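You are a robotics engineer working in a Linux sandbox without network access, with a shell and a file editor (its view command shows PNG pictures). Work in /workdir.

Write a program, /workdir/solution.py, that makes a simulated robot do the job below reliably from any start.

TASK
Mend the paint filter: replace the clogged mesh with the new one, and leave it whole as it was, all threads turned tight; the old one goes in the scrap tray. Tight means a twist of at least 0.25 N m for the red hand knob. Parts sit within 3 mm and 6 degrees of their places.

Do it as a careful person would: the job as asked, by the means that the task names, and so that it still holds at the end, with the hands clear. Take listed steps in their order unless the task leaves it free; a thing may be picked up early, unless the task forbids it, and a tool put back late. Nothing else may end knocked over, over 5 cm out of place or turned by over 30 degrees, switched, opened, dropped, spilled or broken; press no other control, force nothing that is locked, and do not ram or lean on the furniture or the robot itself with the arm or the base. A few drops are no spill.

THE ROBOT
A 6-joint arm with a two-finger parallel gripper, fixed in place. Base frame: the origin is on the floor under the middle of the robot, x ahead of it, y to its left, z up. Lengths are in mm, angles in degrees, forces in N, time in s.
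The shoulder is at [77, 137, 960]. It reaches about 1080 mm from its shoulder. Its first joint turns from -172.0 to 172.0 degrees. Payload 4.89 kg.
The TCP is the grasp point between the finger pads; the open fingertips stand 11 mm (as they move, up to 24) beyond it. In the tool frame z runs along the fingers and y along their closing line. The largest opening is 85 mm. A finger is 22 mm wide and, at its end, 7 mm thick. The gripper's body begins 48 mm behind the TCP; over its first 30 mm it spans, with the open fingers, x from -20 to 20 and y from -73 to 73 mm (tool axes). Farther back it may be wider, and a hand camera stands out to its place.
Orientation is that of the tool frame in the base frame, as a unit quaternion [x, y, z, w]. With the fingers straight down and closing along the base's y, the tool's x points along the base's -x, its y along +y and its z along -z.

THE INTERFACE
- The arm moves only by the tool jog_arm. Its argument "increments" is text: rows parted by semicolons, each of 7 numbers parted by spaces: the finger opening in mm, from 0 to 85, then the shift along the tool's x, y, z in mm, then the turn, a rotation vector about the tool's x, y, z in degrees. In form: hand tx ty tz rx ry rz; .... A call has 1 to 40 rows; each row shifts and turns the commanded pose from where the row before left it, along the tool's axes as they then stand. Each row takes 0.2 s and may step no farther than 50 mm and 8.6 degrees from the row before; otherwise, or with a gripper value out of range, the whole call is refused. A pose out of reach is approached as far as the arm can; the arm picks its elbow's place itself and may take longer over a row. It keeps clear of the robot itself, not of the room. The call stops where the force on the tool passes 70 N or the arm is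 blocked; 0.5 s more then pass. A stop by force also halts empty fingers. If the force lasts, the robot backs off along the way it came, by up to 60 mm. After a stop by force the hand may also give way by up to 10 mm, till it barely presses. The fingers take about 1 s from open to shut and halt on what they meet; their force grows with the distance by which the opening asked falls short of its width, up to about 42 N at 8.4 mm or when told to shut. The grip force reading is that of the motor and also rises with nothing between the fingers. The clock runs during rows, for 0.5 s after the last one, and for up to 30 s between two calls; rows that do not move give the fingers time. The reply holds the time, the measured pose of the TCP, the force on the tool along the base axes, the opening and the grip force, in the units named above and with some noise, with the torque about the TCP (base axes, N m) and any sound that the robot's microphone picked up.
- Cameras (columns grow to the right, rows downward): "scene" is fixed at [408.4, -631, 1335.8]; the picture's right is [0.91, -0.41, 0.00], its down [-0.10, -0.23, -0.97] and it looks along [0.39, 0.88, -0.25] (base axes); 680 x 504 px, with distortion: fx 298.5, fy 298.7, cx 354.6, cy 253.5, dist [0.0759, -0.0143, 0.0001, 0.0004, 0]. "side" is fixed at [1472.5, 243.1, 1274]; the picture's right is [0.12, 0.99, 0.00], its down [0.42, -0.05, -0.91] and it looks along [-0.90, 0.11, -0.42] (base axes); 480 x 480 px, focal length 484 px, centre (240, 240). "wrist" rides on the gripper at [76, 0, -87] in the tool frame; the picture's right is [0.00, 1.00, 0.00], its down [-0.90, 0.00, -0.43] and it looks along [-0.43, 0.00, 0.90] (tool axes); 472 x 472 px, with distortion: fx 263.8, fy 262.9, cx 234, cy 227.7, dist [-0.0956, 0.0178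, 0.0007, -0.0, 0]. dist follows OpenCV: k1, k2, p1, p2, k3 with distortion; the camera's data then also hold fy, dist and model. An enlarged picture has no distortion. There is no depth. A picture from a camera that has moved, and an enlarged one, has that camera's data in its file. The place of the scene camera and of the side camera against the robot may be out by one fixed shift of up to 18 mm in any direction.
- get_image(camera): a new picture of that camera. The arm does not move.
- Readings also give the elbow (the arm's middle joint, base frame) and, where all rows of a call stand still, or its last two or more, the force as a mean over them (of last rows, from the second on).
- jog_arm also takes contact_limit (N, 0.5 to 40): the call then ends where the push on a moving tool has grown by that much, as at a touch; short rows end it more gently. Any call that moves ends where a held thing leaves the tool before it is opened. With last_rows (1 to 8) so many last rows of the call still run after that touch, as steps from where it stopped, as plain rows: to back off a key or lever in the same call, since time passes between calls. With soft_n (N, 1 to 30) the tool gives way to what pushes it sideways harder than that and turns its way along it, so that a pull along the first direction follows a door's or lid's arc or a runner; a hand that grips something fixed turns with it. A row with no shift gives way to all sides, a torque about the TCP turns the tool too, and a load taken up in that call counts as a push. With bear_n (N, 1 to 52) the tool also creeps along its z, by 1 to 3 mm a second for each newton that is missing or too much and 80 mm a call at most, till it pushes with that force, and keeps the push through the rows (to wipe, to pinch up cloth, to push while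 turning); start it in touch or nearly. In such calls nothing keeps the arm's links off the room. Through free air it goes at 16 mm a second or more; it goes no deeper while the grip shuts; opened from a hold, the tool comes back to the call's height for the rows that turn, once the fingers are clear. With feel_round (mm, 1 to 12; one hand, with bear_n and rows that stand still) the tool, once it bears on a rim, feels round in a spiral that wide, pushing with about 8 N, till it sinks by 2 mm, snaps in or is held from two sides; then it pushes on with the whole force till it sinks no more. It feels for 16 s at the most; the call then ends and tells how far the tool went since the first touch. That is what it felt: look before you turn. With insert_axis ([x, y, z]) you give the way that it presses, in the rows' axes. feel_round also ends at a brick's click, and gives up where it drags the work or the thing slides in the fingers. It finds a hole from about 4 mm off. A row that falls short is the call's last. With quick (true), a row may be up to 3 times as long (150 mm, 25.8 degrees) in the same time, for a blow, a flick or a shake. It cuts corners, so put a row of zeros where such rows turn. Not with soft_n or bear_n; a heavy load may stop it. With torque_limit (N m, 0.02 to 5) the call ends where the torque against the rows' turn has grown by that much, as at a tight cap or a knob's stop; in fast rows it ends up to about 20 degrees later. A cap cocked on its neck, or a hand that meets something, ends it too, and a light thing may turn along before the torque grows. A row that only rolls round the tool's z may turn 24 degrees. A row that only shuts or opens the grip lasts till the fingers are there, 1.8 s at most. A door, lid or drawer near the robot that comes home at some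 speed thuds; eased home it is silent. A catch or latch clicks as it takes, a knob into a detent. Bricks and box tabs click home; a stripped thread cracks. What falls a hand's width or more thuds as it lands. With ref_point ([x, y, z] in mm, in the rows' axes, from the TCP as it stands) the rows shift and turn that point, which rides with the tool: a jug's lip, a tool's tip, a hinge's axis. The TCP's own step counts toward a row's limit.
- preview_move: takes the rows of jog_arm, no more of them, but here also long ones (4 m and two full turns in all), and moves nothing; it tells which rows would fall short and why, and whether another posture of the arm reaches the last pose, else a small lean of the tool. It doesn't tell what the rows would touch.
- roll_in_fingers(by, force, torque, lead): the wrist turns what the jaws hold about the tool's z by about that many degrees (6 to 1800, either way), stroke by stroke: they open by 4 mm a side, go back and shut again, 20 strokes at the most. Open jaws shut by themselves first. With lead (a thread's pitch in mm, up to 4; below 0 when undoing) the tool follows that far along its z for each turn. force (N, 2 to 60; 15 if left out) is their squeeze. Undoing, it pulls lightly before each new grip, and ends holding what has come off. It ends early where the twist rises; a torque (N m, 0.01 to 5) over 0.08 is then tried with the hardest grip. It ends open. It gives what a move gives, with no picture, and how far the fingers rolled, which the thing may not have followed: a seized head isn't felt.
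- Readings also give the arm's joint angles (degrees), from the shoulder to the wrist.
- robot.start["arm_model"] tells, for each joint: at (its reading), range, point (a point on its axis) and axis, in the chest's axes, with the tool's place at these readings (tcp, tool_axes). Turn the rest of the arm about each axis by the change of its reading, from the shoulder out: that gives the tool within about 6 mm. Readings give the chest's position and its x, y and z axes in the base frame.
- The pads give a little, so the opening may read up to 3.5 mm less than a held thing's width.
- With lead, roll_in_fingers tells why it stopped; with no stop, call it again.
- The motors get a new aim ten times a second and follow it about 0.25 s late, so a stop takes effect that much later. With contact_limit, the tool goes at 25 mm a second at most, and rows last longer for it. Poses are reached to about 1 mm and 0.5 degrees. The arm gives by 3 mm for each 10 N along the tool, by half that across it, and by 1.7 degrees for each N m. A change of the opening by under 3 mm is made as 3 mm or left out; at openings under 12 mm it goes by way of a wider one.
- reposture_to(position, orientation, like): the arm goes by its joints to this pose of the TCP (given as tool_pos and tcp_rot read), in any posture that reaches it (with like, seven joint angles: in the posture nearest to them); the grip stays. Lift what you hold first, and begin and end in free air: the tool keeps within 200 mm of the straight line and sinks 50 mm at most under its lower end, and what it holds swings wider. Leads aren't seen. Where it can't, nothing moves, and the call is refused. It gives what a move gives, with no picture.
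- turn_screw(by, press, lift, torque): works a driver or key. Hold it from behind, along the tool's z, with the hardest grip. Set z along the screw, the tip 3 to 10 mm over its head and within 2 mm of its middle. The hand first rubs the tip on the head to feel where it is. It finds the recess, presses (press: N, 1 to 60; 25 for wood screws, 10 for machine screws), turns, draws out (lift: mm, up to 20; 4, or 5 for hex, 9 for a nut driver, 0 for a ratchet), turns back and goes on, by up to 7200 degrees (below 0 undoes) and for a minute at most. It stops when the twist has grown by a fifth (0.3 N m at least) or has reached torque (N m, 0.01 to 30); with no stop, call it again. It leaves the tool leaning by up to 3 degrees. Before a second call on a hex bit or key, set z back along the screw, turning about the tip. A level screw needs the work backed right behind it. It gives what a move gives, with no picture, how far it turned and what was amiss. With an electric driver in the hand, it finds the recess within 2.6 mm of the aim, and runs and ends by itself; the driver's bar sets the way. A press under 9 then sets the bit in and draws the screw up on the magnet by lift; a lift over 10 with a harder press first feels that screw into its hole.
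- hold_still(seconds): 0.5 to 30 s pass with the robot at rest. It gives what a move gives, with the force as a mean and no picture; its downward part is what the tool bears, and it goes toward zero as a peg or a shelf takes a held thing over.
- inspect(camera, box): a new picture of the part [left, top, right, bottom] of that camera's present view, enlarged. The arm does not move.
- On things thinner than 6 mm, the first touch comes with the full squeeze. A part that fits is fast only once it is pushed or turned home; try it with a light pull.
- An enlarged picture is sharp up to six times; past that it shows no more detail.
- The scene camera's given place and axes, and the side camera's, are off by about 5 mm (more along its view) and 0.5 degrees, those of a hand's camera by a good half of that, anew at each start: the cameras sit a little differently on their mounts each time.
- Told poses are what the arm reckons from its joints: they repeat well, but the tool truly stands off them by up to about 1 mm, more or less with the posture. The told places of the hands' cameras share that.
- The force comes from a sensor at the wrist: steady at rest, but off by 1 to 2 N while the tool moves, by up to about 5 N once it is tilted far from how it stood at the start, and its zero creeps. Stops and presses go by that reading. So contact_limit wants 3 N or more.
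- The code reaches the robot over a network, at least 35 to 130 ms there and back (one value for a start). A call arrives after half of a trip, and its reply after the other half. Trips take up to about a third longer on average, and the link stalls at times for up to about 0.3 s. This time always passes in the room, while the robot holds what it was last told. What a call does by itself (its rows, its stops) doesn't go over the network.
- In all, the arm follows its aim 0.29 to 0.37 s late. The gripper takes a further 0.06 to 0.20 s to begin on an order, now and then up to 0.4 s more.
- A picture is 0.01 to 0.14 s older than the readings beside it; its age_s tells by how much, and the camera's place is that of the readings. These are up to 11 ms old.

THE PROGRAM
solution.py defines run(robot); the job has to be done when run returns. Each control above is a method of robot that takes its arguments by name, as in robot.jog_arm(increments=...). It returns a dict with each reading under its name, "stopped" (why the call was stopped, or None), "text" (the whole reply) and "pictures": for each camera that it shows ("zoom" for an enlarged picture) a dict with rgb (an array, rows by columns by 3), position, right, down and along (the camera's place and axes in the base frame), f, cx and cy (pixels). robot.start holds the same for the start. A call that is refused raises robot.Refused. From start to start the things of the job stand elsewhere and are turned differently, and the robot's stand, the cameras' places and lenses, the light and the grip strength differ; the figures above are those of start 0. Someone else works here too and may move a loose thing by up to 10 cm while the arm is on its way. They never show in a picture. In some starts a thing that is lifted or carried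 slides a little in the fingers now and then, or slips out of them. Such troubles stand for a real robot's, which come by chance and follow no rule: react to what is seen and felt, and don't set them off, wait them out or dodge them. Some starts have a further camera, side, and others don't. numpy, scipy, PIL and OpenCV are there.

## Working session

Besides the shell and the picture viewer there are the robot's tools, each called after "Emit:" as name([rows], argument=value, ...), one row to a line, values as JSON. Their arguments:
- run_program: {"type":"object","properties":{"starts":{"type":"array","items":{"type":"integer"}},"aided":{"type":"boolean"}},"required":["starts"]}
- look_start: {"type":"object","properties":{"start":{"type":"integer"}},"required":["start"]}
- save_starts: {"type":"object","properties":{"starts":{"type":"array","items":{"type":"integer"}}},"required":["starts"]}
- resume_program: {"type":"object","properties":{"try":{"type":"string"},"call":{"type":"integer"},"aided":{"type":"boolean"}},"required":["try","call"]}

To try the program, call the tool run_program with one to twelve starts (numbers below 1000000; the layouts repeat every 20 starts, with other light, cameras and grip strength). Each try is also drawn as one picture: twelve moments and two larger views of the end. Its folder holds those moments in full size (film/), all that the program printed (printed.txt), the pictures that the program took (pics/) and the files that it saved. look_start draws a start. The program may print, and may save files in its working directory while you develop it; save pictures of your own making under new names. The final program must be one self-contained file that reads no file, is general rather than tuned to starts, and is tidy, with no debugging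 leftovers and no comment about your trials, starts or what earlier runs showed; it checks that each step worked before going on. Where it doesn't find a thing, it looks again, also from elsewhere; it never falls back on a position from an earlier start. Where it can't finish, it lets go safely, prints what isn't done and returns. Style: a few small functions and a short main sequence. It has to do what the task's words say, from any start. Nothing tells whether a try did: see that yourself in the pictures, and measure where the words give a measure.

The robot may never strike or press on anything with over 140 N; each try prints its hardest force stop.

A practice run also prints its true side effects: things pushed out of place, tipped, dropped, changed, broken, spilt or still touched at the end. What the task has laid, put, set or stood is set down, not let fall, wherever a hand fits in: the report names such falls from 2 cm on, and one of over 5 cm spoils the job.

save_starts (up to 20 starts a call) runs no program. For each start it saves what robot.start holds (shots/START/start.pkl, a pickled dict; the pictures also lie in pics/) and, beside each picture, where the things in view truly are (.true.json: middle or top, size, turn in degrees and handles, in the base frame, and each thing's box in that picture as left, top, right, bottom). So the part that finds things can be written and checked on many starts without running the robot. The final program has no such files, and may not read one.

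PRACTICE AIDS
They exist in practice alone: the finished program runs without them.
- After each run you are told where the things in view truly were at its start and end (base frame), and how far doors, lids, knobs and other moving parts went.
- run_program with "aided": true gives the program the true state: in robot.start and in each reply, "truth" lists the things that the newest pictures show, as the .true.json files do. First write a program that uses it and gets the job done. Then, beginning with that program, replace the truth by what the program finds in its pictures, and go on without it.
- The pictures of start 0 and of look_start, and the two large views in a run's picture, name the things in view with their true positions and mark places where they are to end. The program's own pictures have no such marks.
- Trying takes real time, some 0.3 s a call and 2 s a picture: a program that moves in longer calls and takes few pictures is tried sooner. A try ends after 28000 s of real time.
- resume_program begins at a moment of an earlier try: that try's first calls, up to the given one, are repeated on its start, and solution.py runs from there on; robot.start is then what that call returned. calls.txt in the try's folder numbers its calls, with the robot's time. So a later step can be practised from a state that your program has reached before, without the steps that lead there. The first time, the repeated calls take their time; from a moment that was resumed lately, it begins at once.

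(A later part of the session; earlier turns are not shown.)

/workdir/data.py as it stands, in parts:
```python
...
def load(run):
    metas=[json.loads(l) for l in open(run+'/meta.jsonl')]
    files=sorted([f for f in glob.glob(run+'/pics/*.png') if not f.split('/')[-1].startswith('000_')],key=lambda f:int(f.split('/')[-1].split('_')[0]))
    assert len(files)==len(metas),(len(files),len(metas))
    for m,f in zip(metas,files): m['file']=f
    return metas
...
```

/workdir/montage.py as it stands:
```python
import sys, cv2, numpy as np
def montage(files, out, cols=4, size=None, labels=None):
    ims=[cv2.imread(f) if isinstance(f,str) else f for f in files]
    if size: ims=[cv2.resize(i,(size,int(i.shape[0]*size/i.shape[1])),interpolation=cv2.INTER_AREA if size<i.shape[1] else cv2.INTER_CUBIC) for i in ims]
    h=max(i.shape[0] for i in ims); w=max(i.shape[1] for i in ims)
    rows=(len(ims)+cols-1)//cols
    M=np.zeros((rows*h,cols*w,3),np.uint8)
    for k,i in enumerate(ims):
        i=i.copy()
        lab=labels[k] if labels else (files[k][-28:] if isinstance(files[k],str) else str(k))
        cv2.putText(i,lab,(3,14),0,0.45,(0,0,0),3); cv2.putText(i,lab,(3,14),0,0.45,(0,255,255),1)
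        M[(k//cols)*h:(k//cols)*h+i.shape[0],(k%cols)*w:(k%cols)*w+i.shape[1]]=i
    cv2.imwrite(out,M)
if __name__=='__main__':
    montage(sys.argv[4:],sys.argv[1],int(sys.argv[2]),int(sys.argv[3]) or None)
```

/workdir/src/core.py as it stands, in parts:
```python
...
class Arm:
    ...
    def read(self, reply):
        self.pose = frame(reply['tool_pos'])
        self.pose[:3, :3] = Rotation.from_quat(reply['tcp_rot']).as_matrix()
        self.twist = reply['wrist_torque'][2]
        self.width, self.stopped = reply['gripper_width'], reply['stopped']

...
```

Emit:
run_program(starts=[75,76,79,80,81,83,84,85,1017,2038,3047,4054])

```text
start 75: the program ran to its end; ended at 811 s after 414 calls; force stops 0; side effects: none; picture: runs/027_start75/film.png
truly, at the start (base frame, mm): new mesh middle [783.0, 60.0, 760.0], turned 89.0 degrees; filter housing middle [732.0, 11.0, 804.0], turned -45.0 degrees; brass seal collar middle [732.0, 11.0, 847.0], turned -45.0 degrees; red hand knob middle [732.0, 11.0, 865.0], turned -45.0 degrees; scrap tray top [813.0, -118.0, 739.0], turned -58.0 degrees; steel upright middle [502.0, 149.0, 827.0], turned -45.0 degrees; steel upright middle [566.0, 212.0, 827.0], turned -45.0 degrees; steel upright middle [438.0, 212.0, 827.0], turned -45.0 degrees; upright socket box middle [384.0, 165.0, 790.0], turned -45.0 degrees; steel upright middle [502.0, 276.0, 827.0], turned -45.0 degrees; rock wool slab middle [612.0, 322.0, 826.0], turned -45.0 degrees
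truly, at the end (base frame, mm): new mesh middle [732.0, 10.0, 792.0], turned 89.0 degrees; filter housing middle [732.0, 11.0, 804.0], turned 0.0 degrees; brass seal collar middle [732.0, 11.0, 847.0], turned 0.0 degrees; red hand knob middle [732.0, 11.0, 865.0], turned 163.0 degrees; clogged mesh middle [812.0, -117.0, 764.0], turned -90.0 degrees; scrap tray top [813.0, -118.0, 739.0], turned -58.0 degrees; scrap tray middle [813.0, -118.0, 750.0], turned -58.0 degrees; steel upright middle [566.0, 212.0, 827.0], turned -45.0 degrees; leaflet middle [921.0, 207.0, 868.0], turned -31.0 degrees; steel upright middle [502.0, 149.0, 827.0], turned -45.0 degrees; rock wool slab middle [612.0, 322.0, 826.0], turned -45.0 degrees; steel upright middle [502.0, 276.0, 827.0], turned -45.0 degrees; black leakage switch middle [925.0, -246.0, 772.0], turned -45.0 degrees; steel upright middle [438.0, 212.0, 827.0], turned -45.0 degrees; white blanking piece middle [1015.0, -138.0, 746.0], turned -45.0 degrees; upright socket box middle [384.0, 165.0, 790.0], turned -45.0 degrees
Done: take off the red knob
Done: take off the brass collar
Done: take off the housing
Done: take off the pressure ring
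Done: scrap the clogged mesh
Done: fit the new mesh
Done: fit the pressure ring
Done: fit the housing
Done: fit the brass collar
Done: fit the red knob
Done: tighten the knob

start 76: the program ran to its end; ended at 776 s after 401 calls; force stops 0; side effects: none; picture: runs/027_start76/film.png
truly, at the start (base frame, mm): new mesh middle [484.0, 559.0, 760.0], turned 122.0 degrees; filter housing middle [560.0, 475.0, 804.0], turned 0.0 degrees; brass seal collar middle [560.0, 475.0, 847.0], turned 0.0 degrees; red hand knob middle [560.0, 475.0, 865.0], turned 0.0 degrees; scrap tray top [727.0, 448.0, 739.0], turned -17.0 degrees; steel upright middle [210.0, 500.0, 827.0], turned 0.0 degrees; rock wool slab middle [255.0, 610.0, 826.0], turned 0.0 degrees; steel upright middle [210.0, 410.0, 827.0], turned 0.0 degrees; steel upright middle [300.0, 500.0, 827.0], turned 0.0 degrees; steel upright middle [300.0, 410.0, 827.0], turned 0.0 degrees; leaflet middle [-45.0, 789.0, 868.0], turned 0.0 degrees; upright socket box middle [205.0, 338.0, 790.0], turned 0.0 degrees; short top track middle [-40.0, 347.0, 748.0], turned 0.0 degrees
truly, at the end (base frame, mm): new mesh middle [560.0, 475.0, 792.0], turned 107.0 degrees; filter housing middle [560.0, 475.0, 804.0], turned 15.0 degrees; brass seal collar middle [559.0, 475.0, 847.0], turned 60.0 degrees; red hand knob middle [560.0, 475.0, 865.0], turned -156.0 degrees; clogged mesh middle [727.0, 448.0, 764.0], turned -60.0 degrees; scrap tray top [727.0, 448.0, 739.0], turned -17.0 degrees; scrap tray middle [727.0, 448.0, 750.0], turned -17.0 degrees; steel upright middle [300.0, 500.0, 827.0], turned 0.0 degrees; steel upright middle [300.0, 410.0, 827.0], turned 0.0 degrees; leaflet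 middle [533.0, 807.0, 868.0], turned 2.0 degrees; rock wool slab middle [255.0, 610.0, 826.0], turned 0.0 degrees; steel upright middle [210.0, 500.0, 827.0], turned 0.0 degrees; black leakage switch middle [878.0, 430.0, 772.0], turned 0.0 degrees; steel upright middle [210.0, 410.0, 827.0], turned 0.0 degrees; white blanking piece middle [865.0, 570.0, 746.0], turned 0.0 degrees; upright socket box middle [205.0, 338.0, 790.0], turned 0.0 degrees
Done: take off the red knob
Done: take off the brass collar
Done: take off the housing
Done: take off the pressure ring
Done: scrap the clogged mesh
Done: fit the new mesh
Done: fit the pressure ring
Done: fit the housing
Done: fit the brass collar
Done: fit the red knob
Done: tighten the knob

start 79: the program ran to its end; ended at 901 s after 454 calls; force stops 0; side effects: none; picture: runs/027_start79/film.png
truly, at the start (base frame, mm): new mesh middle [843.0, 426.0, 760.0], turned -117.0 degrees; filter housing middle [710.0, 375.0, 804.0], turned 0.0 degrees; brass seal collar middle [710.0, 375.0, 847.0], turned 0.0 degrees; red hand knob middle [710.0, 375.0, 865.0], turned 0.0 degrees; scrap tray top [570.0, 401.0, 739.0], turned 92.0 degrees; steel upright middle [360.0, 400.0, 827.0], turned 0.0 degrees; steel upright middle [360.0, 310.0, 827.0], turned 0.0 degrees; leaflet middle [105.0, 689.0, 868.0], turned 0.0 degrees; short top track middle [110.0, 247.0, 748.0], turned 0.0 degrees; rock wool slab middle [405.0, 510.0, 826.0], turned 0.0 degrees; steel upright middle [450.0, 400.0, 827.0], turned 0.0 degrees; upright socket box middle [355.0, 238.0, 790.0], turned 0.0 degrees; steel upright middle [450.0, 310.0, 827.0], turned 0.0 degrees
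truly, at the end (base frame, mm): new mesh middle [710.0, 375.0, 792.0], turned -118.0 degrees; filter housing middle [710.0, 375.0, 804.0], turned 16.0 degrees; brass seal collar middle [710.0, 375.0, 847.0], turned 0.0 degrees; red hand knob middle [710.0, 375.0, 865.0], turned -151.0 degrees; clogged mesh middle [570.0, 401.0, 764.0], turned -150.0 degrees; scrap tray top [570.0, 401.0, 739.0], turned 92.0 degrees; scrap tray middle [570.0, 401.0, 750.0], turned 92.0 degrees; steel upright middle [450.0, 400.0, 827.0], turned 0.0 degrees; steel upright middle [450.0, 310.0, 827.0], turned 0.0 degrees; rock wool slab middle [405.0, 510.0, 826.0], turned 0.0 degrees; leaflet middle [684.0, 724.0, 868.0], turned 19.0 degrees; steel upright middle [360.0, 400.0, 827.0], turned 0.0 degrees; black leakage switch middle [1028.0, 330.0, 772.0], turned 0.0 degrees; steel upright middle [360.0, 310.0, 827.0], turned 0.0 degrees; white blanking piece middle [1015.0, 470.0, 746.0], turned 0.0 degrees; upright socket box middle [355.0, 238.0, 790.0], turned 0.0 degrees
Done: take off the red knob
Done: take off the brass collar
Looking again: the housing has slid down in the fingers.
Done: take off the housing
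Done: take off the pressure ring
Done: scrap the clogged mesh
Done: fit the new mesh
Looking again: the pressure ring is not where it was.
Done: fit the pressure ring
Done: fit the housing
Done: fit the brass collar
Done: fit the red knob
Done: tighten the knob

start 80: the program ran to its end; ended at 817 s after 402 calls; force stops 0; side effects: none; picture: runs/027_start80/film.png
truly, at the start (base frame, mm): new mesh middle [758.0, 515.0, 760.0], turned -160.0 degrees; filter housing middle [660.0, 375.0, 804.0], turned 0.0 degrees; brass seal collar middle [660.0, 375.0, 847.0], turned 0.0 degrees; red hand knob middle [660.0, 375.0, 865.0], turned 0.0 degrees; scrap tray top [826.0, 295.0, 739.0], turned 3.0 degrees
truly, at the end (base frame, mm): new mesh middle [660.0, 375.0, 792.0], turned -176.0 degrees; filter housing middle [660.0, 375.0, 804.0], turned 45.0 degrees; brass seal collar middle [660.0, 375.0, 847.0], turned -30.0 degrees; red hand knob middle [660.0, 375.0, 865.0], turned -154.0 degrees; clogged mesh middle [826.0, 294.0, 764.0], turned -60.0 degrees; scrap tray top [826.0, 295.0, 739.0], turned 3.0 degrees; steel upright middle [400.0, 400.0, 827.0], turned 0.0 degrees; scrap tray middle [826.0, 295.0, 750.0], turned 3.0 degrees; steel upright middle [400.0, 310.0, 827.0], turned 0.0 degrees; leaflet middle [774.0, 670.0, 868.0], turned 4.0 degrees; rock wool slab middle [355.0, 510.0, 826.0], turned 0.0 degrees; steel upright middle [310.0, 400.0, 827.0], turned 0.0 degrees; black leakage switch middle [978.0, 330.0, 772.0], turned 0.0 degrees; steel upright middle [310.0, 310.0, 827.0], turned 0.0 degrees; white blanking piece middle [965.0, 470.0, 746.0], turned 0.0 degrees; upright socket box middle [305.0, 238.0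, 790.0], turned 0.0 degrees
Done: take off the red knob
Done: take off the brass collar
Done: take off the housing
Done: take off the pressure ring
Done: scrap the clogged mesh
Done: fit the new mesh
Done: fit the pressure ring
Done: fit the housing
Done: fit the brass collar
Done: fit the red knob
Done: tighten the knob

start 81: the program ran to its end; ended at 784 s after 398 calls; force stops 0; side effects: none; picture: runs/027_start81/film.png
truly, at the start (base frame, mm): new mesh middle [589.0, 519.0, 760.0], turned -92.0 degrees; filter housing middle [660.0, 375.0, 804.0], turned 0.0 degrees; brass seal collar middle [660.0, 375.0, 847.0], turned 0.0 degrees; red hand knob middle [660.0, 375.0, 865.0], turned 0.0 degrees; scrap tray top [852.0, 349.0, 739.0], turned -14.0 degrees; steel upright middle [310.0, 400.0, 827.0], turned 0.0 degrees; rock wool slab middle [355.0, 510.0, 826.0], turned 0.0 degrees; steel upright middle [310.0, 310.0, 827.0], turned 0.0 degrees; steel upright middle [400.0, 400.0, 827.0], turned 0.0 degrees; leaflet middle [55.0, 689.0, 868.0], turned 0.0 degrees; steel upright middle [400.0, 310.0, 827.0], turned 0.0 degrees; upright socket box middle [305.0, 238.0, 790.0], turned 0.0 degrees; short top track middle [60.0, 247.0, 748.0], turned 0.0 degrees
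truly, at the end (base frame, mm): new mesh middle [660.0, 374.0, 792.0], turned -107.0 degrees; filter housing middle [661.0, 375.0, 804.0], turned -90.0 degrees; brass seal collar middle [660.0, 374.0, 847.0], turned 15.0 degrees; red hand knob middle [660.0, 375.0, 865.0], turned -156.0 degrees; clogged mesh middle [853.0, 350.0, 764.0], turned -60.0 degrees; scrap tray top [852.0, 349.0, 739.0], turned -14.0 degrees; steel upright middle [400.0, 400.0, 827.0], turned 0.0 degrees; scrap tray middle [852.0, 349.0, 750.0], turned -14.0 degrees; steel upright middle [400.0, 310.0, 827.0], turned 0.0 degrees; leaflet middle [767.0, 674.0, 868.0], turned -7.0 degrees; rock wool slab middle [355.0, 510.0, 826.0], turned 0.0 degrees; steel upright middle [310.0, 400.0, 827.0], turned 0.0 degrees; black leakage switch middle [978.0, 330.0, 772.0], turned 0.0 degrees; steel upright middle [310.0, 310.0, 827.0], turned 0.0 degrees; white blanking piece middle [965.0, 470.0, 746.0], turned 0.0 degrees; upright socket box middle [305.0, 238.0, 790.0], turned 0.0 degrees
Done: take off the red knob
Done: take off the brass collar
Done: take off the housing
Done: take off the pressure ring
Done: scrap the clogged mesh
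Done: fit the new mesh
Done: fit the pressure ring
Done: fit the housing
Done: fit the brass collar
Done: fit the red knob
Done: tighten the knob

start 83: the program ran to its end; ended at 774 s after 397 calls; force stops 0; side effects: none; picture: runs/027_start83/film.png
truly, at the start (base frame, mm): new mesh middle [403.0, 711.0, 760.0], turned 132.0 degrees; filter housing middle [560.0, 525.0, 804.0], turned 0.0 degrees; brass seal collar middle [560.0, 525.0, 847.0], turned 0.0 degrees; red hand knob middle [560.0, 525.0, 865.0], turned 0.0 degrees; scrap tray top [721.0, 519.0, 739.0], turned 10.0 degrees; steel upright middle [300.0, 460.0, 827.0], turned 0.0 degrees; steel upright middle [210.0, 460.0, 827.0], turned 0.0 degrees; upright socket box middle [205.0, 388.0, 790.0], turned 0.0 degrees; steel upright middle [300.0, 550.0, 827.0], turned 0.0 degrees; steel upright middle [210.0, 550.0, 827.0], turned 0.0 degrees
truly, at the end (base frame, mm): new mesh middle [560.0, 525.0, 792.0], turned 117.0 degrees; filter housing middle [559.0, 525.0, 804.0], turned 0.0 degrees; brass seal collar middle [560.0, 524.0, 847.0], turned -15.0 degrees; red hand knob middle [560.0, 525.0, 865.0], turned -153.0 degrees; clogged mesh middle [720.0, 520.0, 764.0], turned -60.0 degrees; scrap tray top [721.0, 519.0, 739.0], turned 10.0 degrees; scrap tray middle [721.0, 519.0, 750.0], turned 10.0 degrees; steel upright middle [300.0, 550.0, 827.0], turned 0.0 degrees; steel upright middle [300.0, 460.0, 827.0], turned 0.0 degrees; rock wool slab middle [255.0, 660.0, 826.0], turned 0.0 degrees; steel upright middle [210.0, 550.0, 827.0], turned 0.0 degrees; black leakage switch middle [878.0, 480.0, 772.0], turned 0.0 degrees; steel upright middle [210.0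, 460.0, 827.0], turned 0.0 degrees; white blanking piece middle [865.0, 620.0, 746.0], turned 0.0 degrees; leaflet middle [632.0, 894.0, 868.0], turned -4.0 degrees; upright socket box middle [205.0, 388.0, 790.0], turned 0.0 degrees
Done: take off the red knob
Done: take off the brass collar
Done: take off the housing
Done: take off the pressure ring
Done: scrap the clogged mesh
Done: fit the new mesh
Done: fit the pressure ring
Done: fit the housing
Done: fit the brass collar
Done: fit the red knob
Done: tighten the knob

start 84: the program ran to its end; ended at 631 s after 301 calls; force stops 0; side effects: pf old on the floor; picture: runs/027_start84/film.png
truly, at the start (base frame, mm): new mesh middle [520.0, 305.0, 760.0], turned -62.0 degrees; filter housing middle [610.0, 375.0, 804.0], turned 0.0 degrees; brass seal collar middle [610.0, 375.0, 847.0], turned 0.0 degrees; red hand knob middle [610.0, 375.0, 865.0], turned 0.0 degrees; scrap tray top [800.0, 303.0, 739.0], turned 25.0 degrees; steel upright middle [260.0, 400.0, 827.0], turned 0.0 degrees; steel upright middle [260.0, 310.0, 827.0], turned 0.0 degrees; steel upright middle [350.0, 400.0, 827.0], turned 0.0 degrees; rock wool slab middle [305.0, 510.0, 826.0], turned 0.0 degrees; steel upright middle [350.0, 310.0, 827.0], turned 0.0 degrees; upright socket box middle [255.0, 238.0, 790.0], turned 0.0 degrees
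truly, at the end (base frame, mm): new mesh middle [520.0, 305.0, 760.0], turned -62.0 degrees; white pressure ring middle [610.0, 285.0, 743.0], turned -90.0 degrees; filter housing middle [475.0, 420.0, 772.0], turned 120.0 degrees; brass seal collar middle [654.0, 480.0, 741.0], turned 90.0 degrees; red hand knob middle [731.0, 464.0, 747.0], turned -120.0 degrees; scrap tray top [800.0, 303.0, 739.0], turned 25.0 degrees; steel upright middle [350.0, 310.0, 827.0], turned 0.0 degrees; steel upright middle [350.0, 400.0, 827.0], turned 0.0 degrees; steel upright middle [260.0, 310.0, 827.0], turned 0.0 degrees
Done: take off the red knob
Done: take off the brass collar
Done: take off the housing
Done: take off the pressure ring
Looking again: the clogged mesh slipped out of the fingers.
Stopped, as the clogged mesh is not to be found on the table. Not done: scrap the clogged mesh; fit the new mesh; fit the pressure ring; fit the housing; fit the brass collar; fit the red knob; tighten the knob

start 85: the program ran to its end; ended at 780 s after 399 calls; force stops 0; side effects: none; picture: runs/027_start85/film.png
truly, at the start (base frame, mm): new mesh middle [437.0, 487.0, 760.0], turned 32.0 degrees; filter housing middle [610.0, 525.0, 804.0], turned 0.0 degrees; brass seal collar middle [610.0, 525.0, 847.0], turned 0.0 degrees; red hand knob middle [610.0, 525.0, 865.0], turned 0.0 degrees; scrap tray top [789.0, 624.0, 739.0], turned -20.0 degrees; steel upright middle [260.0, 460.0, 827.0], turned 0.0 degrees; steel upright middle [260.0, 550.0, 827.0], turned 0.0 degrees; steel upright middle [350.0, 460.0, 827.0], turned 0.0 degrees; upright socket box middle [255.0, 388.0, 790.0], turned 0.0 degrees; steel upright middle [350.0, 550.0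, 827.0], turned 0.0 degrees; rock wool slab middle [305.0, 660.0, 826.0], turned 0.0 degrees; short top track middle [10.0, 397.0, 748.0], turned 0.0 degrees; leaflet middle [5.0, 839.0, 868.0], turned 0.0 degrees
truly, at the end (base frame, mm): new mesh middle [610.0, 525.0, 792.0], turned 31.0 degrees; filter housing middle [610.0, 525.0, 804.0], turned 15.0 degrees; brass seal collar middle [610.0, 525.0, 847.0], turned 0.0 degrees; red hand knob middle [610.0, 525.0, 865.0], turned -153.0 degrees; clogged mesh middle [795.0, 616.0, 764.0], turned 25.0 degrees; scrap tray top [789.0, 624.0, 739.0], turned -20.0 degrees; steel upright middle [350.0, 550.0, 827.0], turned 0.0 degrees; scrap tray middle [789.0, 624.0, 750.0], turned -20.0 degrees; steel upright middle [350.0, 460.0, 827.0], turned 0.0 degrees; rock wool slab middle [305.0, 660.0, 826.0], turned 0.0 degrees; steel upright middle [260.0, 550.0, 827.0], turned 0.0 degrees; black leakage switch middle [928.0, 480.0, 772.0], turned 0.0 degrees; steel upright middle [260.0, 460.0, 827.0], turned 0.0 degrees; leaflet middle [603.0, 901.0, 868.0], turned -8.0 degrees; white blanking piece middle [915.0, 620.0, 746.0], turned 0.0 degrees; upright socket box middle [255.0, 388.0, 790.0], turned 0.0 degrees
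Done: take off the red knob
Done: take off the brass collar
Done: take off the housing
Done: take off the pressure ring
Done: scrap the clogged mesh
Done: fit the new mesh
Done: fit the pressure ring
Done: fit the housing
Done: fit the brass collar
Done: fit the red knob
Done: tighten the knob

start 1017: the program ran to its end; ended at 832 s after 417 calls; force stops 0; side effects: none; picture: runs/027_start1017/film.png
truly, at the start (base frame, mm): new mesh middle [405.0, 376.0, 760.0], turned -12.0 degrees; filter housing middle [610.0, 425.0, 804.0], turned 0.0 degrees; brass seal collar middle [610.0, 425.0, 847.0], turned 0.0 degrees; red hand knob middle [610.0, 425.0, 865.0], turned 0.0 degrees; scrap tray top [771.0, 522.0, 739.0], turned -9.0 degrees; steel upright middle [260.0, 360.0, 827.0], turned 0.0 degrees; steel upright middle [260.0, 450.0, 827.0], turned 0.0 degrees; steel upright middle [350.0, 360.0, 827.0], turned 0.0 degrees; steel upright middle [350.0, 450.0, 827.0], turned 0.0 degrees; rock wool slab middle [305.0, 560.0, 826.0], turned 0.0 degrees; upright socket box middle [255.0, 288.0, 790.0], turned 0.0 degrees; short top track middle [10.0, 297.0, 748.0], turned 0.0 degrees
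truly, at the end (base frame, mm): new mesh middle [610.0, 425.0, 792.0], turned -13.0 degrees; filter housing middle [611.0, 425.0, 804.0], turned -60.0 degrees; brass seal collar middle [610.0, 425.0, 847.0], turned -15.0 degrees; red hand knob middle [610.0, 425.0, 865.0], turned -155.0 degrees; clogged mesh middle [770.0, 522.0, 764.0], turned 60.0 degrees; scrap tray top [771.0, 522.0, 739.0], turned -9.0 degrees; scrap tray middle [771.0, 522.0, 750.0], turned -9.0 degrees; steel upright middle [350.0, 450.0, 827.0], turned 0.0 degrees; steel upright middle [350.0, 360.0, 827.0], turned 0.0 degrees; rock wool slab middle [305.0, 560.0, 826.0], turned 0.0 degrees; black leakage switch middle [928.0, 380.0, 772.0], turned 0.0 degrees; steel upright middle [260.0, 450.0, 827.0], turned 0.0 degrees; steel upright middle [260.0, 360.0, 827.0], turned 0.0 degrees; white blanking piece middle [915.0, 520.0, 746.0], turned 0.0 degrees; leaflet middle [685.0, 807.0, 868.0], turned -16.0 degrees; upright socket box middle [255.0, 288.0, 790.0], turned 0.0 degrees
Done: take off the red knob
Done: take off the brass collar
Done: take off the housing
Done: take off the pressure ring
Done: scrap the clogged mesh
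Done: fit the new mesh
Done: fit the pressure ring
Done: fit the housing
Done: fit the brass collar
Done: fit the red knob
Done: tighten the knob

start 2038: the program ran to its end; ended at 829 s after 422 calls; force stops 0; side effects: none; picture: runs/027_start2038/film.png
truly, at the start (base frame, mm): new mesh middle [624.0, 651.0, 760.0], turned -22.0 degrees; filter housing middle [710.0, 525.0, 804.0], turned 0.0 degrees; brass seal collar middle [710.0, 525.0, 847.0], turned 0.0 degrees; red hand knob middle [710.0, 525.0, 865.0], turned 0.0 degrees; scrap tray top [919.0, 491.0, 739.0], turned 7.0 degrees; steel upright middle [360.0, 550.0, 827.0], turned 0.0 degrees; steel upright middle [360.0, 460.0, 827.0], turned 0.0 degrees; steel upright middle [450.0, 550.0, 827.0], turned 0.0 degrees; rock wool slab middle [405.0, 660.0, 826.0], turned 0.0 degrees; upright socket box middle [355.0, 388.0, 790.0], turned 0.0 degrees; steel upright middle [450.0, 460.0, 827.0], turned 0.0 degrees; short top track middle [110.0, 397.0, 748.0], turned 0.0 degrees; leaflet middle [105.0, 839.0, 868.0], turned 0.0 degrees
truly, at the end (base frame, mm): new mesh middle [710.0, 525.0, 792.0], turned -36.0 degrees; filter housing middle [710.0, 524.0, 804.0], turned 30.0 degrees; brass seal collar middle [710.0, 525.0, 847.0], turned 30.0 degrees; red hand knob middle [710.0, 525.0, 865.0], turned 142.0 degrees; clogged mesh middle [910.0, 512.0, 764.0], turned -22.0 degrees; scrap tray top [919.0, 491.0, 739.0], turned 7.0 degrees; steel upright middle [450.0, 550.0, 827.0], turned 0.0 degrees; steel upright middle [450.0, 460.0, 827.0], turned 0.0 degrees; scrap tray middle [919.0, 491.0, 750.0], turned 7.0 degrees; leaflet middle [783.0, 843.0, 868.0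], turned 0.0 degrees; rock wool slab middle [405.0, 660.0, 826.0], turned 0.0 degrees; black leakage switch middle [1028.0, 480.0, 772.0], turned 0.0 degrees; steel upright middle [360.0, 550.0, 827.0], turned 0.0 degrees; steel upright middle [360.0, 460.0, 827.0], turned 0.0 degrees; white blanking piece middle [1015.0, 620.0, 746.0], turned 0.0 degrees; upright socket box middle [355.0, 388.0, 790.0], turned 0.0 degrees
Done: take off the red knob
Done: take off the brass collar
Done: take off the housing
Done: take off the pressure ring
Done: scrap the clogged mesh
Done: fit the new mesh
Done: fit the pressure ring
Done: fit the housing
Done: fit the brass collar
Done: fit the red knob
Done: tighten the knob

start 3047: the program ran to its end; ended at 794 s after 414 calls; force stops 0; side effects: none; picture: runs/027_start3047/film.png
truly, at the start (base frame, mm): new mesh middle [674.0, 231.0, 760.0], turned 75.0 degrees; filter housing middle [660.0, 375.0, 804.0], turned 0.0 degrees; brass seal collar middle [660.0, 375.0, 847.0], turned 0.0 degrees; red hand knob middle [660.0, 375.0, 865.0], turned 0.0 degrees; scrap tray top [841.0, 302.0, 739.0], turned -21.0 degrees
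truly, at the end (base frame, mm): new mesh middle [660.0, 375.0, 792.0], turned 91.0 degrees; filter housing middle [660.0, 374.0, 804.0], turned 0.0 degrees; brass seal collar middle [661.0, 375.0, 847.0], turned 0.0 degrees; red hand knob middle [660.0, 375.0, 865.0], turned 144.0 degrees; clogged mesh middle [842.0, 299.0, 764.0], turned -90.0 degrees; scrap tray top [841.0, 302.0, 739.0], turned -21.0 degrees; steel upright middle [400.0, 400.0, 827.0], turned 0.0 degrees; scrap tray middle [841.0, 302.0, 750.0], turned -21.0 degrees; steel upright middle [400.0, 310.0, 827.0], turned 0.0 degrees; rock wool slab middle [355.0, 510.0, 826.0], turned 0.0 degrees; leaflet middle [663.0, 734.0, 868.0], turned 3.0 degrees; steel upright middle [310.0, 400.0, 827.0], turned 0.0 degrees; black leakage switch middle [978.0, 330.0, 772.0], turned 0.0 degrees; steel upright middle [310.0, 310.0, 827.0], turned 0.0 degrees; white blanking piece middle [965.0, 470.0, 746.0], turned 0.0 degrees; upright socket box middle [305.0, 238.0, 790.0], turned 0.0 degrees
Done: take off the red knob
Done: take off the brass collar
Done: take off the housing
Done: take off the pressure ring
Done: scrap the clogged mesh
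Done: fit the new mesh
Done: fit the pressure ring
Done: fit the housing
Done: fit the brass collar
Done: fit the red knob
Done: tighten the knob

start 4054: the program ran to its end; ended at 902 s after 445 calls; force stops 0; side effects: none; picture: runs/027_start4054/film.png
truly, at the start (base frame, mm): new mesh middle [391.0, 420.0, 760.0], turned 169.0 degrees; filter housing middle [560.0, 525.0, 804.0], turned 0.0 degrees; brass seal collar middle [560.0, 525.0, 847.0], turned 0.0 degrees; red hand knob middle [560.0, 525.0, 865.0], turned 0.0 degrees; scrap tray top [764.0, 480.0, 739.0], turned 22.0 degrees; steel upright middle [300.0, 460.0, 827.0], turned 0.0 degrees; steel upright middle [210.0, 460.0, 827.0], turned 0.0 degrees; steel upright middle [300.0, 550.0, 827.0], turned 0.0 degrees; upright socket box middle [205.0, 388.0, 790.0], turned 0.0 degrees; steel upright middle [210.0, 550.0, 827.0], turned 0.0 degrees; rock wool slab middle [255.0, 660.0, 826.0], turned 0.0 degrees
truly, at the end (base frame, mm): new mesh middle [560.0, 525.0, 792.0], turned 168.0 degrees; filter housing middle [560.0, 525.0, 804.0], turned 30.0 degrees; brass seal collar middle [560.0, 526.0, 847.0], turned 71.0 degrees; red hand knob middle [560.0, 525.0, 865.0], turned -155.0 degrees; clogged mesh middle [759.0, 495.0, 764.0], turned 21.0 degrees; scrap tray top [764.0, 480.0, 739.0], turned 22.0 degrees; leaflet middle [546.0, 794.0, 868.0], turned 12.0 degrees; steel upright middle [300.0, 550.0, 827.0], turned 0.0 degrees; steel upright middle [300.0, 460.0, 827.0], turned 0.0 degrees; scrap tray middle [764.0, 480.0, 750.0], turned 22.0 degrees; rock wool slab middle [255.0, 660.0, 826.0], turned 0.0 degrees; steel upright middle [210.0, 550.0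, 827.0], turned 0.0 degrees; black leakage switch middle [878.0, 480.0, 772.0], turned 0.0 degrees; steel upright middle [210.0, 460.0, 827.0], turned 0.0 degrees; white blanking piece middle [865.0, 620.0, 746.0], turned 0.0 degrees; upright socket box middle [205.0, 388.0, 790.0], turned 0.0 degrees
Done: take off the red knob
Done: take off the brass collar
Done: take off the housing
Done: take off the pressure ring
Done: scrap the clogged mesh
Done: fit the new mesh
Done: fit the pressure ring
Done: fit the housing
Looking again: the brass collar is not where it was.
Done: fit the brass collar
Done: fit the red knob
Done: tighten the knob
```

```bash
cd /workdir && grep -n "" runs/027_start84/calls.txt | sed -n 175,235p | awk '{printf "%s %s %s | ", $1,$2,$4} END {print ""}'; ls runs/027_start84/pics | grep png | tr '\n' ' '; ls runs/027_start84/film; cat src/debug.py; cat src/exp_slip.py
```

```text
175:175 365.8 jog_arm | 176:176 369.8 jog_arm | 177:177 369.9 inspect | 178:178 375.2 jog_arm | 179:179 376.8 jog_arm | 180:180 378.2 jog_arm | 181:181 378.3 inspect | 182:182 380.7 jog_arm | 183:183 382.9 jog_arm | 184:184 384.2 jog_arm | 185:185 386.4 jog_arm | 186:186 388.6 jog_arm | 187:187 388.7 inspect | 188:188 390.7 jog_arm | 189:189 395.7 jog_arm | 190:190 399.6 jog_arm | 191:191 399.8 inspect | 192:192 401.7 jog_arm | 193:193 403.9 jog_arm | 194:194 404.0 inspect | 195:195 405.8 jog_arm | 196:196 411.8 jog_arm | 197:197 411.9 inspect | 198:198 415.3 jog_arm | 199:199 416.7 jog_arm | 200:200 418.9 jog_arm | 201:201 422.6 jog_arm | 202:202 422.7 inspect | 203:203 426.4 jog_arm | 204:204 426.5 inspect | 205:205 434.5 jog_arm | 206:206 434.7 get_image | 207:207 438.3 jog_arm | 208:208 438.5 get_image | 209:209 442.3 jog_arm | 210:210 442.5 get_image | 211:211 446.9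 jog_arm | 212:212 447.0 get_image | 213:213 451.7 jog_arm | 214:214 451.8 get_image | 215:215 456.1 jog_arm | 216:216 456.2 get_image | 217:217 460.2 jog_arm | 218:218 460.4 get_image | 219:219 464.0 jog_arm | 220:220 464.1 get_image | 221:221 469.4 jog_arm | 222:222 469.6 inspect | 223:223 471.9 jog_arm | 224:224 472.1 inspect | 225:225 475.6 jog_arm | 226:226 480.5 jog_arm | 227:227 480.7 inspect | 228:228 484.5 jog_arm | 229:229 486.4 jog_arm | 230:230 486.6 inspect | 231:231 490.3 jog_arm | 232:232 491.9 jog_arm | 233:233 492.0 inspect | 234:234 495.9 jog_arm | 235:235 497.4 jog_arm | 
000_scene.png 000_side.png 000_wrist.png 001_wrist.png 005_wrist.png 006_zoom.png 007_zoom.png 009_zoom.png 012_zoom.png 014_zoom.png 017_zoom.png 019_zoom.png 022_zoom.png 025_zoom.png 035_wrist.png 037_wrist.png 040_wrist.png 042_wrist.png 045_wrist.png 047_wrist.png 050_wrist.png 052_wrist.png 055_zoom.png 058_zoom.png 064_zoom.png 068_zoom.png 070_zoom.png 079_zoom.png 088_zoom.png 096_zoom.png 105_zoom.png 113_zoom.png 124_zoom.png 134_zoom.png 145_zoom.png 149_zoom.png 156_zoom.png 161_zoom.png 164_zoom.png 167_zoom.png 172_zoom.png 178_zoom.png 183_zoom.png 186_zoom.png 189_zoom.png 194_zoom.png 200_zoom.png 205_zoom.png 208_zoom.png 211_zoom.png 216_zoom.png 222_zoom.png 227_zoom.png 230_zoom.png 233_zoom.png 239_zoom.png 241_zoom.png 243_wrist.png 245_wrist.png 247_wrist.png 250_wrist.png 252_wrist.png 254_wrist.png 256_wrist.png 258_wrist.png 260_zoom.png 263_zoom.png 266_zoom.png 269_zoom.png 272_zoom.png 276_zoom.png 279_zoom.png 282_zoom.png 284_zoom.png 286_zoom.png 288_wrist.png 291_wrist.png 293_wrist.png 295_wrist.png 297_wrist.png 299_wrist.png 301_wrist.png 303_wrist.png 306_zoom.png 308_zoom.png 310_zoom.png 312_wrist.png 314_wrist.png 316_wrist.png 318_wrist.png 320_wrist.png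 322_wrist.png 325_wrist.png 327_wrist.png 329_wrist.png 331_wrist.png 333_wrist.png 335_wrist.png 337_wrist.png 339_wrist.png 342_wrist.png 344_wrist.png 00_0s.png
01_32s.png
02_59s.png
03_93s.png
04_122s.png
05_156s.png
06_211s.png
07_264s.png
08_336s.png
09_423s.png
10_526s.png
11_631s.png


# ======== development only
import sys, time, traceback
np.set_printoptions(precision=1, suppress=True, linewidth=200)
_log = open('log.txt', 'w')
_S = dict(calls=0, truth={}, last={})
def L(*a): print(*a, file=_log, flush=True)
def _who():
    names = [f.name for f in traceback.extract_stack() if f.name not in ('_who', 'wrapped', '<module>', 'follow', 'move', 'run', 'check', '<genexpr>', 'call', '_slippery')]
    k = max([i for i, n in enumerate(names) if n in ('persist', 'prepare')] or [len(names) - 4])
    return '/'.join(names[k + 1:])
class _Robot:
    def __init__(s, r): s.r = r; s.start = r.start; s.Refused = r.Refused
    def __getattr__(s, n):
        def call(**k):
            _S['calls'] += 1
            r = getattr(s.r, n)(**k)
            for t in r.get('truth') or []: _S['truth'][t['name']] = t
            if 'tool_pos' in r:
                known = ('time_s', 'tool_pos', 'tcp_rot', 'ft_force', 'wrist_torque', 'gripper_width', 'gripper_force', 'joint angles', 'elbow', 'joints allow', 'chest', 'stopped in', 'mean force')
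                extra = [l[:110] for l in r['text'].split('\n') if not l.startswith(known)]
                z = Rotation.from_quat(r['tcp_rot']).apply([0, 0, 1])
                L(_S['calls'], '%.0fs' % r['time_s'], _who(), np.array(r['tool_pos']), 'tilt %.1f' % np.degrees(np.arccos(min(1, -z[2]))), 'j6', r['joint angles'][6], 'F', np.array(r['ft_force']), 'T', r['wrist_torque'][2], 'w', r['gripper_width'], (r['stopped'] or '')[:60], extra or '')
            return r
        return call
def _wrap(owner, name, after):
    old = owner[name] if isinstance(owner, dict) else getattr(owner, name)
    def wrapped(*a, **k):
        r = old(*a, **k); after(r, *a, **k); return r
    owner.__setitem__(name, wrapped) if isinstance(owner, dict) else setattr(owner, name, wrapped)
_l = _S['last']
_wrap(globals(), 'best_places', lambda r, *a, **k: _l.update(s=max(_l.get('s', -1), r[0][0])) if len(r) == 1 else L('   places', a[1].name, [(round(float(s), 2), p[:2, 3].round().tolist()) for s, p in r[:6]]))
_wrap(globals(), 'refine', lambda r, *a: _l.update(q=r[0], p=r[1]) if r[0] > _l.get('q', -1) else 0)
def _measured(r, view, part, guess, depth=10):
    p = _l['p']; key = {'red knob': 'red hand knob', 'brass collar': 'brass seal collar', 'housing': 'filter housing', 'pressure ring': 'white pressure ring'}.get(part.name, part.name)
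    t = _S['truth'].get(key, {}); e = ''
    if 'centre' in t: e = 'err %s' % (apply(p, -part.height / 2 * UP) - t['centre'])
    L(_S['calls'], '   SEE', part.name, 'ok' if r is not None else 'NONE', p[:3, 3], 'off', p[:3, 3] - guess[:3, 3], 'tilt %.0f/%s az %.0f yaw %.0f' % (tilt_of(p), t.get('tilt'), bearing_of(p[:, 2]), yaw_of(p)), 'sc %.2f q %.2f' % (_l['s'], _l['q']), e); _l.clear()
_wrap(globals(), 'measure', _measured)
def _fitted(r, view, part, guesses, *a):
    if len(guesses) > 1:
        L(_S['calls'], '   FIT', part.name, 'q %.2f sc %.2f' % r[:2], r[2][:3, 3], 'tilt %.0f az %.0f' % (tilt_of(r[2]), bearing_of(r[2][:, 2]))); _l.clear()
_wrap(globals(), 'best_fit', _fitted)
_wrap(Bench, 'new_lumps', lambda r, s, *a: L('   LUMPS', [x[:2].round().tolist() for x in r], 'truth', [(k, t.get('centre'), t.get('tilt')) for k, t in _S['truth'].items() if t.get('tilt')]))
_wrap(Camera, 'calibrate', lambda r, s, *a: L('   CAL', r, np.round(s.mount, 2).tolist()))
_wrap(Job, 'roomiest', lambda r, s, part, *a, **k: L('   PLAN', part.name, r[0][:3, 3], 'roll %.0f tilt %.0f gap %.0f' % (s.arm.roll(r[0]), np.degrees(np.arccos(min(1, -r[0][2, 2]))), r[1].min()), 'inside', np.sum(r[1] == 0)))
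_wrap(Bench, 'learn', lambda r, s, *a: L('   PLATE', yaw_of(s.plate)))
_wrap(Job, 'measure_hold', lambda r, s: L('   HOLD', s.in_hand[:3, 3], 'axis', np.degrees(s.in_hand[:2, 2])))
def _map(r, job, *a):
    h = job.bench.heights(None) - job.bench.table
    im = cv2.applyColorMap(np.uint8(np.clip(h * 1.25, 0, 255)), cv2.COLORMAP_JET); im[h == 0] = 255
    cv2.imwrite('map%03d.png' % _S['calls'], cv2.resize(im.transpose(1, 0, 2)[::-1], None, fx=3, fy=3, interpolation=cv2.INTER_NEAREST))
_wrap(Job, 'prepare', _map); _wrap(Job, 'survey', _map)
def _dump(r, job, part):
    t = {k: (v.get('centre'), v.get('tilt')) for k, v in _S['truth'].items() if any(w in k for w in ('mesh', 'ring', 'collar', 'housing', 'knob'))}
    L('   FOUND', part.name, job.bench.poses[part][:3, 3] - job.bench.rod[:3, 3], 'tilt %.0f' % tilt_of(job.bench.poses[part]), t)
_wrap(Job, 'search', _dump)
_run = run
def run(robot):
    global print
    import builtins
    def both(*a, **k):
        if 'file' not in k: builtins.print('##', *a, file=_log, flush=True)
        if 'file' in k or not str(a[0]).startswith('Done'): builtins.print(*a, **k)
    print = both
    _run(_Robot(robot))

import traceback as _tb, os as _os
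_follow = Arm.follow
_T = dict(job=None, n=0, rng=np.random.default_rng(int.from_bytes(_os.urandom(4), 'little')))
_T['hang'] = _T['rng'].random() < .4
_init = Job.__init__
def _job_init(self, robot):
    _init(self, robot); _T['job'] = self
Job.__init__ = _job_init
def _slippery(self, poses, **limits):
    job, rng = _T['job'], _T['rng']
    names = [f.name for f in _tb.extract_stack()]
    chance = .2 if 'skim' in names else .08 if 'approach' in names or 'pick' in names and 'rise' in names and 'unscrew' not in names else 0
    if job and job.held is HOUSING and 'skim' in names and _T['hang']:
        _T['hang'] = False
        _follow(self, self.path(self.aim, nudged(self.aim, rng.uniform(6, 19) * unit(rng.uniform(0, 360)))))
        poses, at = [self.aim] * 5, 0
    elif not (job and job.held and job.held is not OLD_MESH and self.holds() and len(poses) > 4 and _T['n'] < 3 and rng.random() < chance):
        return _follow(self, poses, **limits)
    else:
        at = rng.integers(0, min(len(poses) - 3, 36))
    _T['n'] += 1
    rows = []
    for k, pose in enumerate(poses[:at + 3]):
        step, self.aim = inv(self.aim) @ pose, pose
        rows.append(' '.join(f'{v:.3f}' for v in (self.opening if k < at else job.held.width + 6, *step[:3, 3], *turn_of(step))))
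    self.read(self.robot.jog_arm(increments='; '.join(rows)))
    self.aim = self.pose
    self.set_fingers(self.opening)
    print('TEST SLIP', job.held.name, 'at', (poses[at][:3, 3] - job.bench.rod[:3, 3]).round())
    return False
Arm.follow = _slippery
```

View /workdir/runs/027_start84/film.png

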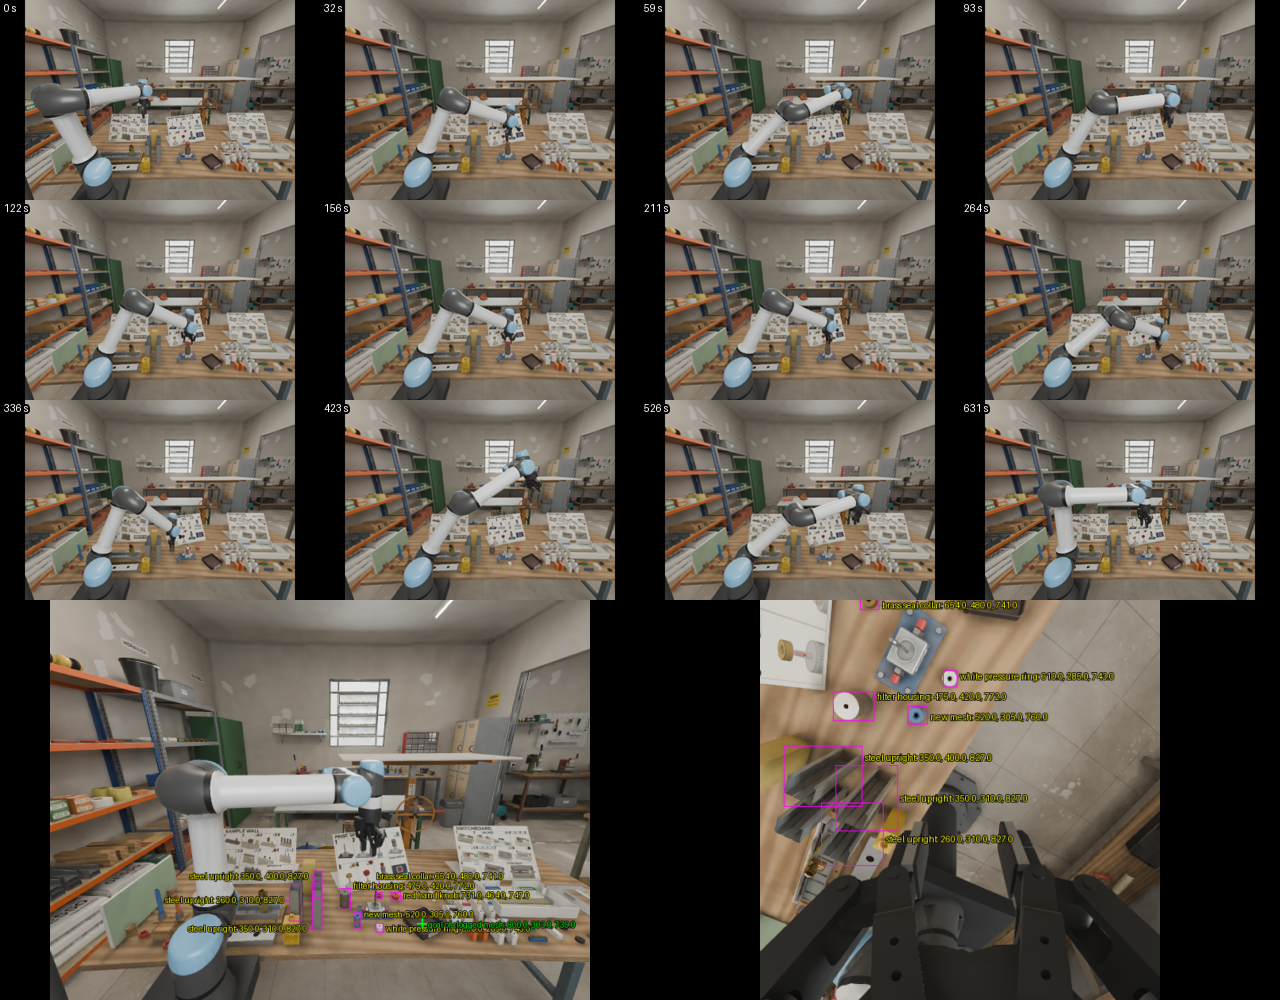

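```bash
cd /workdir && p=runs/027_start84/pics; python3 montage.py tmp/m84.png 4 330 $p/222_zoom.png $p/227_zoom.png $p/230_zoom.png $p/233_zoom.png $p/239_zoom.png $p/241_zoom.png $p/243_wrist.png $p/252_wrist.png; for n in 222 227 230 233 239 241; do python3 -c "
import json;d=json.load(open('$p/${n}_zoom.json'));print($n,d['position'])"; done
```

```text
222 [570.1, 349.3, 894.5]
227 [542.3, 334.4, 945.7]
230 [541.7, 334.4, 912.5]
233 [541.5, 335.0, 1027.8]
239 [679.0, 291.4, 1390.2]
241 [528.9, 327.5, 1420.7]
```

View /workdir/tmp/m84.png

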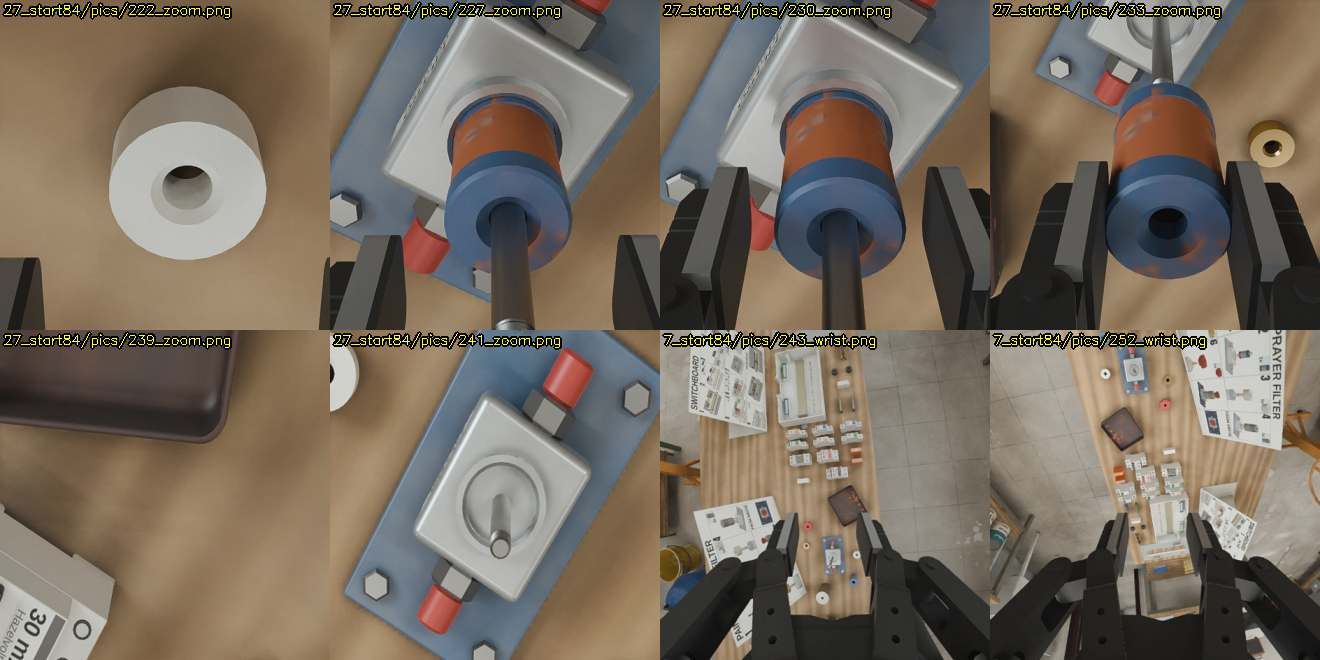

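```bash
cd /workdir && python3 - <<'E'
import glob,re,numpy as np
moved=0;n=0
for f in sorted(glob.glob('runs/02[0-5]_*/log.txt')):
    P=[np.array(m.split(),float) for m in re.findall(r'SEE scrap tray ok \[([^\]]*)\]',open(f).read())]
    if P:
        n+=1;d=np.ptp(np.array(P)[:,:2],axis=0).max()
        if d>6: print(f,d.round(1)); moved+=1
print(n,moved)
E
grep -n "scrap/" runs/023_start64/log.txt | cut -c1-170 | tail -14
echo; grep -h "^##" runs/02[013]_*/log.txt | grep -v Done | sort | uniq -c; cat runs/02[67]_*/printed.txt | grep -v Done | sort | uniq -c
```

```text
72 0
230:211 447s scrap/pick/reach_for/set_fingers [461.2 357.8 808.6] tilt 0.4 j6 -122.4 F [ 0.  -0.5  0. ] T 0.01 w 42.9  
231:212 453s scrap/pick/reach_for/travel/approach/fly [610.8 371.5 920.3] tilt 0.6 j6 -7.7 F [-0.4 -0.2  0.2] T 0.01 w 42.9  
232:213 457s scrap/pick/reach_for/travel [611.3 372.2 860.8] tilt 0.6 j6 -7.7 F [ 0.2 -0.5  0.6] T 0.02 w 42.9  
234:215 459s scrap/pick/reach_for [611.  372.7 849.6] tilt 0.7 j6 -7.4 F [-0.2 -0.3  0.3] T 0.01 w 42.9  
235:216 461s scrap/pick/reach_for [610.9 373.2 826.9] tilt 0.7 j6 -7.3 F [-0.5 -0.1  0.5] T 0.02 w 42.9  
237:218 463s scrap/pick/close_on/set_fingers [610.6 374.  827.1] tilt 0.7 j6 -7.3 F [-1.8  2.7  0.9] T 0.01 w 30.0  
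238:219 469s scrap/pick/rise [610.9 371.7 942.1] tilt 0.7 j6 -7.5 F [-0.2 -0.2 -0.9] T 0.0 w 30.0  
241:221 473s scrap/locate/look_at/fly [ 859.6  330.8 1011.5] tilt 2.9 j6 -16.4 F [-0.3 -0.4 -0.2] T 0.01 w 30.0  
244:223 480s scrap/set_down/carry_to/travel/approach/skim [771.3 301.2 886.4] tilt 0.7 j6 -16.9 F [ 0.  -0.3  0. ] T 0.01 w 30.0  
245:224 484s scrap/set_down/carry_to/travel [770.6 301.9 825.8] tilt 0.7 j6 -16.8 F [-0.5 -0.4  0.4] T 0.03 w 30.0  
248:226 487s scrap/set_down [770.9 301.4 806. ] tilt 0.7 j6 -16.8 F [-0.4 -0.3  0.4] T 0.01 w 30.0  
249:227 489s scrap/set_down/rise [770.9 301.3 800.3] tilt 0.7 j6 -16.8 F [-0.2 -0.2  0.9] T 0.02 w 30.0 stopped in row 9: the force on the tool changed by as much a 
250:228 491s scrap/set_down/release/set_fingers [770.9 301.3 800.3] tilt 0.7 j6 -16.8 F [-0.4 -0.3  0.6] T 0.01 w 41.6  

      1 ## Looking again: the brass collar is not where it was.
      6 ## Looking again: the brass collar slipped out of the fingers.
      2 ## Looking again: the housing has slid down in the fingers.
      2 ## Looking again: the housing is not where it was.
      2 ## Looking again: the housing slipped out of the fingers.
      5 ## Looking again: the new mesh is not where it was.
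      2 ## Looking again: the pressure ring is not where it was.
      1 ## Looking again: the red knob slipped out of the fingers.
      1 ## Stopped, as the brass collar is not to be found on the table. Not done: take off the brass collar; take off the housing; take off the pressure ring; scrap the clogged mesh; fit the new mesh; fit the pressure ring; fit the housing; fit the brass collar; fit the red knob; tighten the knob
      1 ## Stopped, as the place for the pressure ring is out of reach. Not done: fit the pressure ring; fit the housing; fit the brass collar; fit the red knob; tighten the knob
      1 Looking again: the brass collar is not where it was.
      3 Looking again: the brass collar slipped out of the fingers.
      1 Looking again: the clogged mesh slipped out of the fingers.
      1 Looking again: the housing has slid down in the fingers.
      1 Looking again: the new mesh slipped out of the fingers.
      1 Looking again: the pressure ring is not where it was.
      1 Looking again: the pressure ring slipped out of the fingers.
      1 Stopped, as the clogged mesh is not to be found on the table. Not done: scrap the clogged mesh; fit the new mesh; fit the pressure ring; fit the housing; fit the brass collar; fit the red knob; tighten the knob
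```

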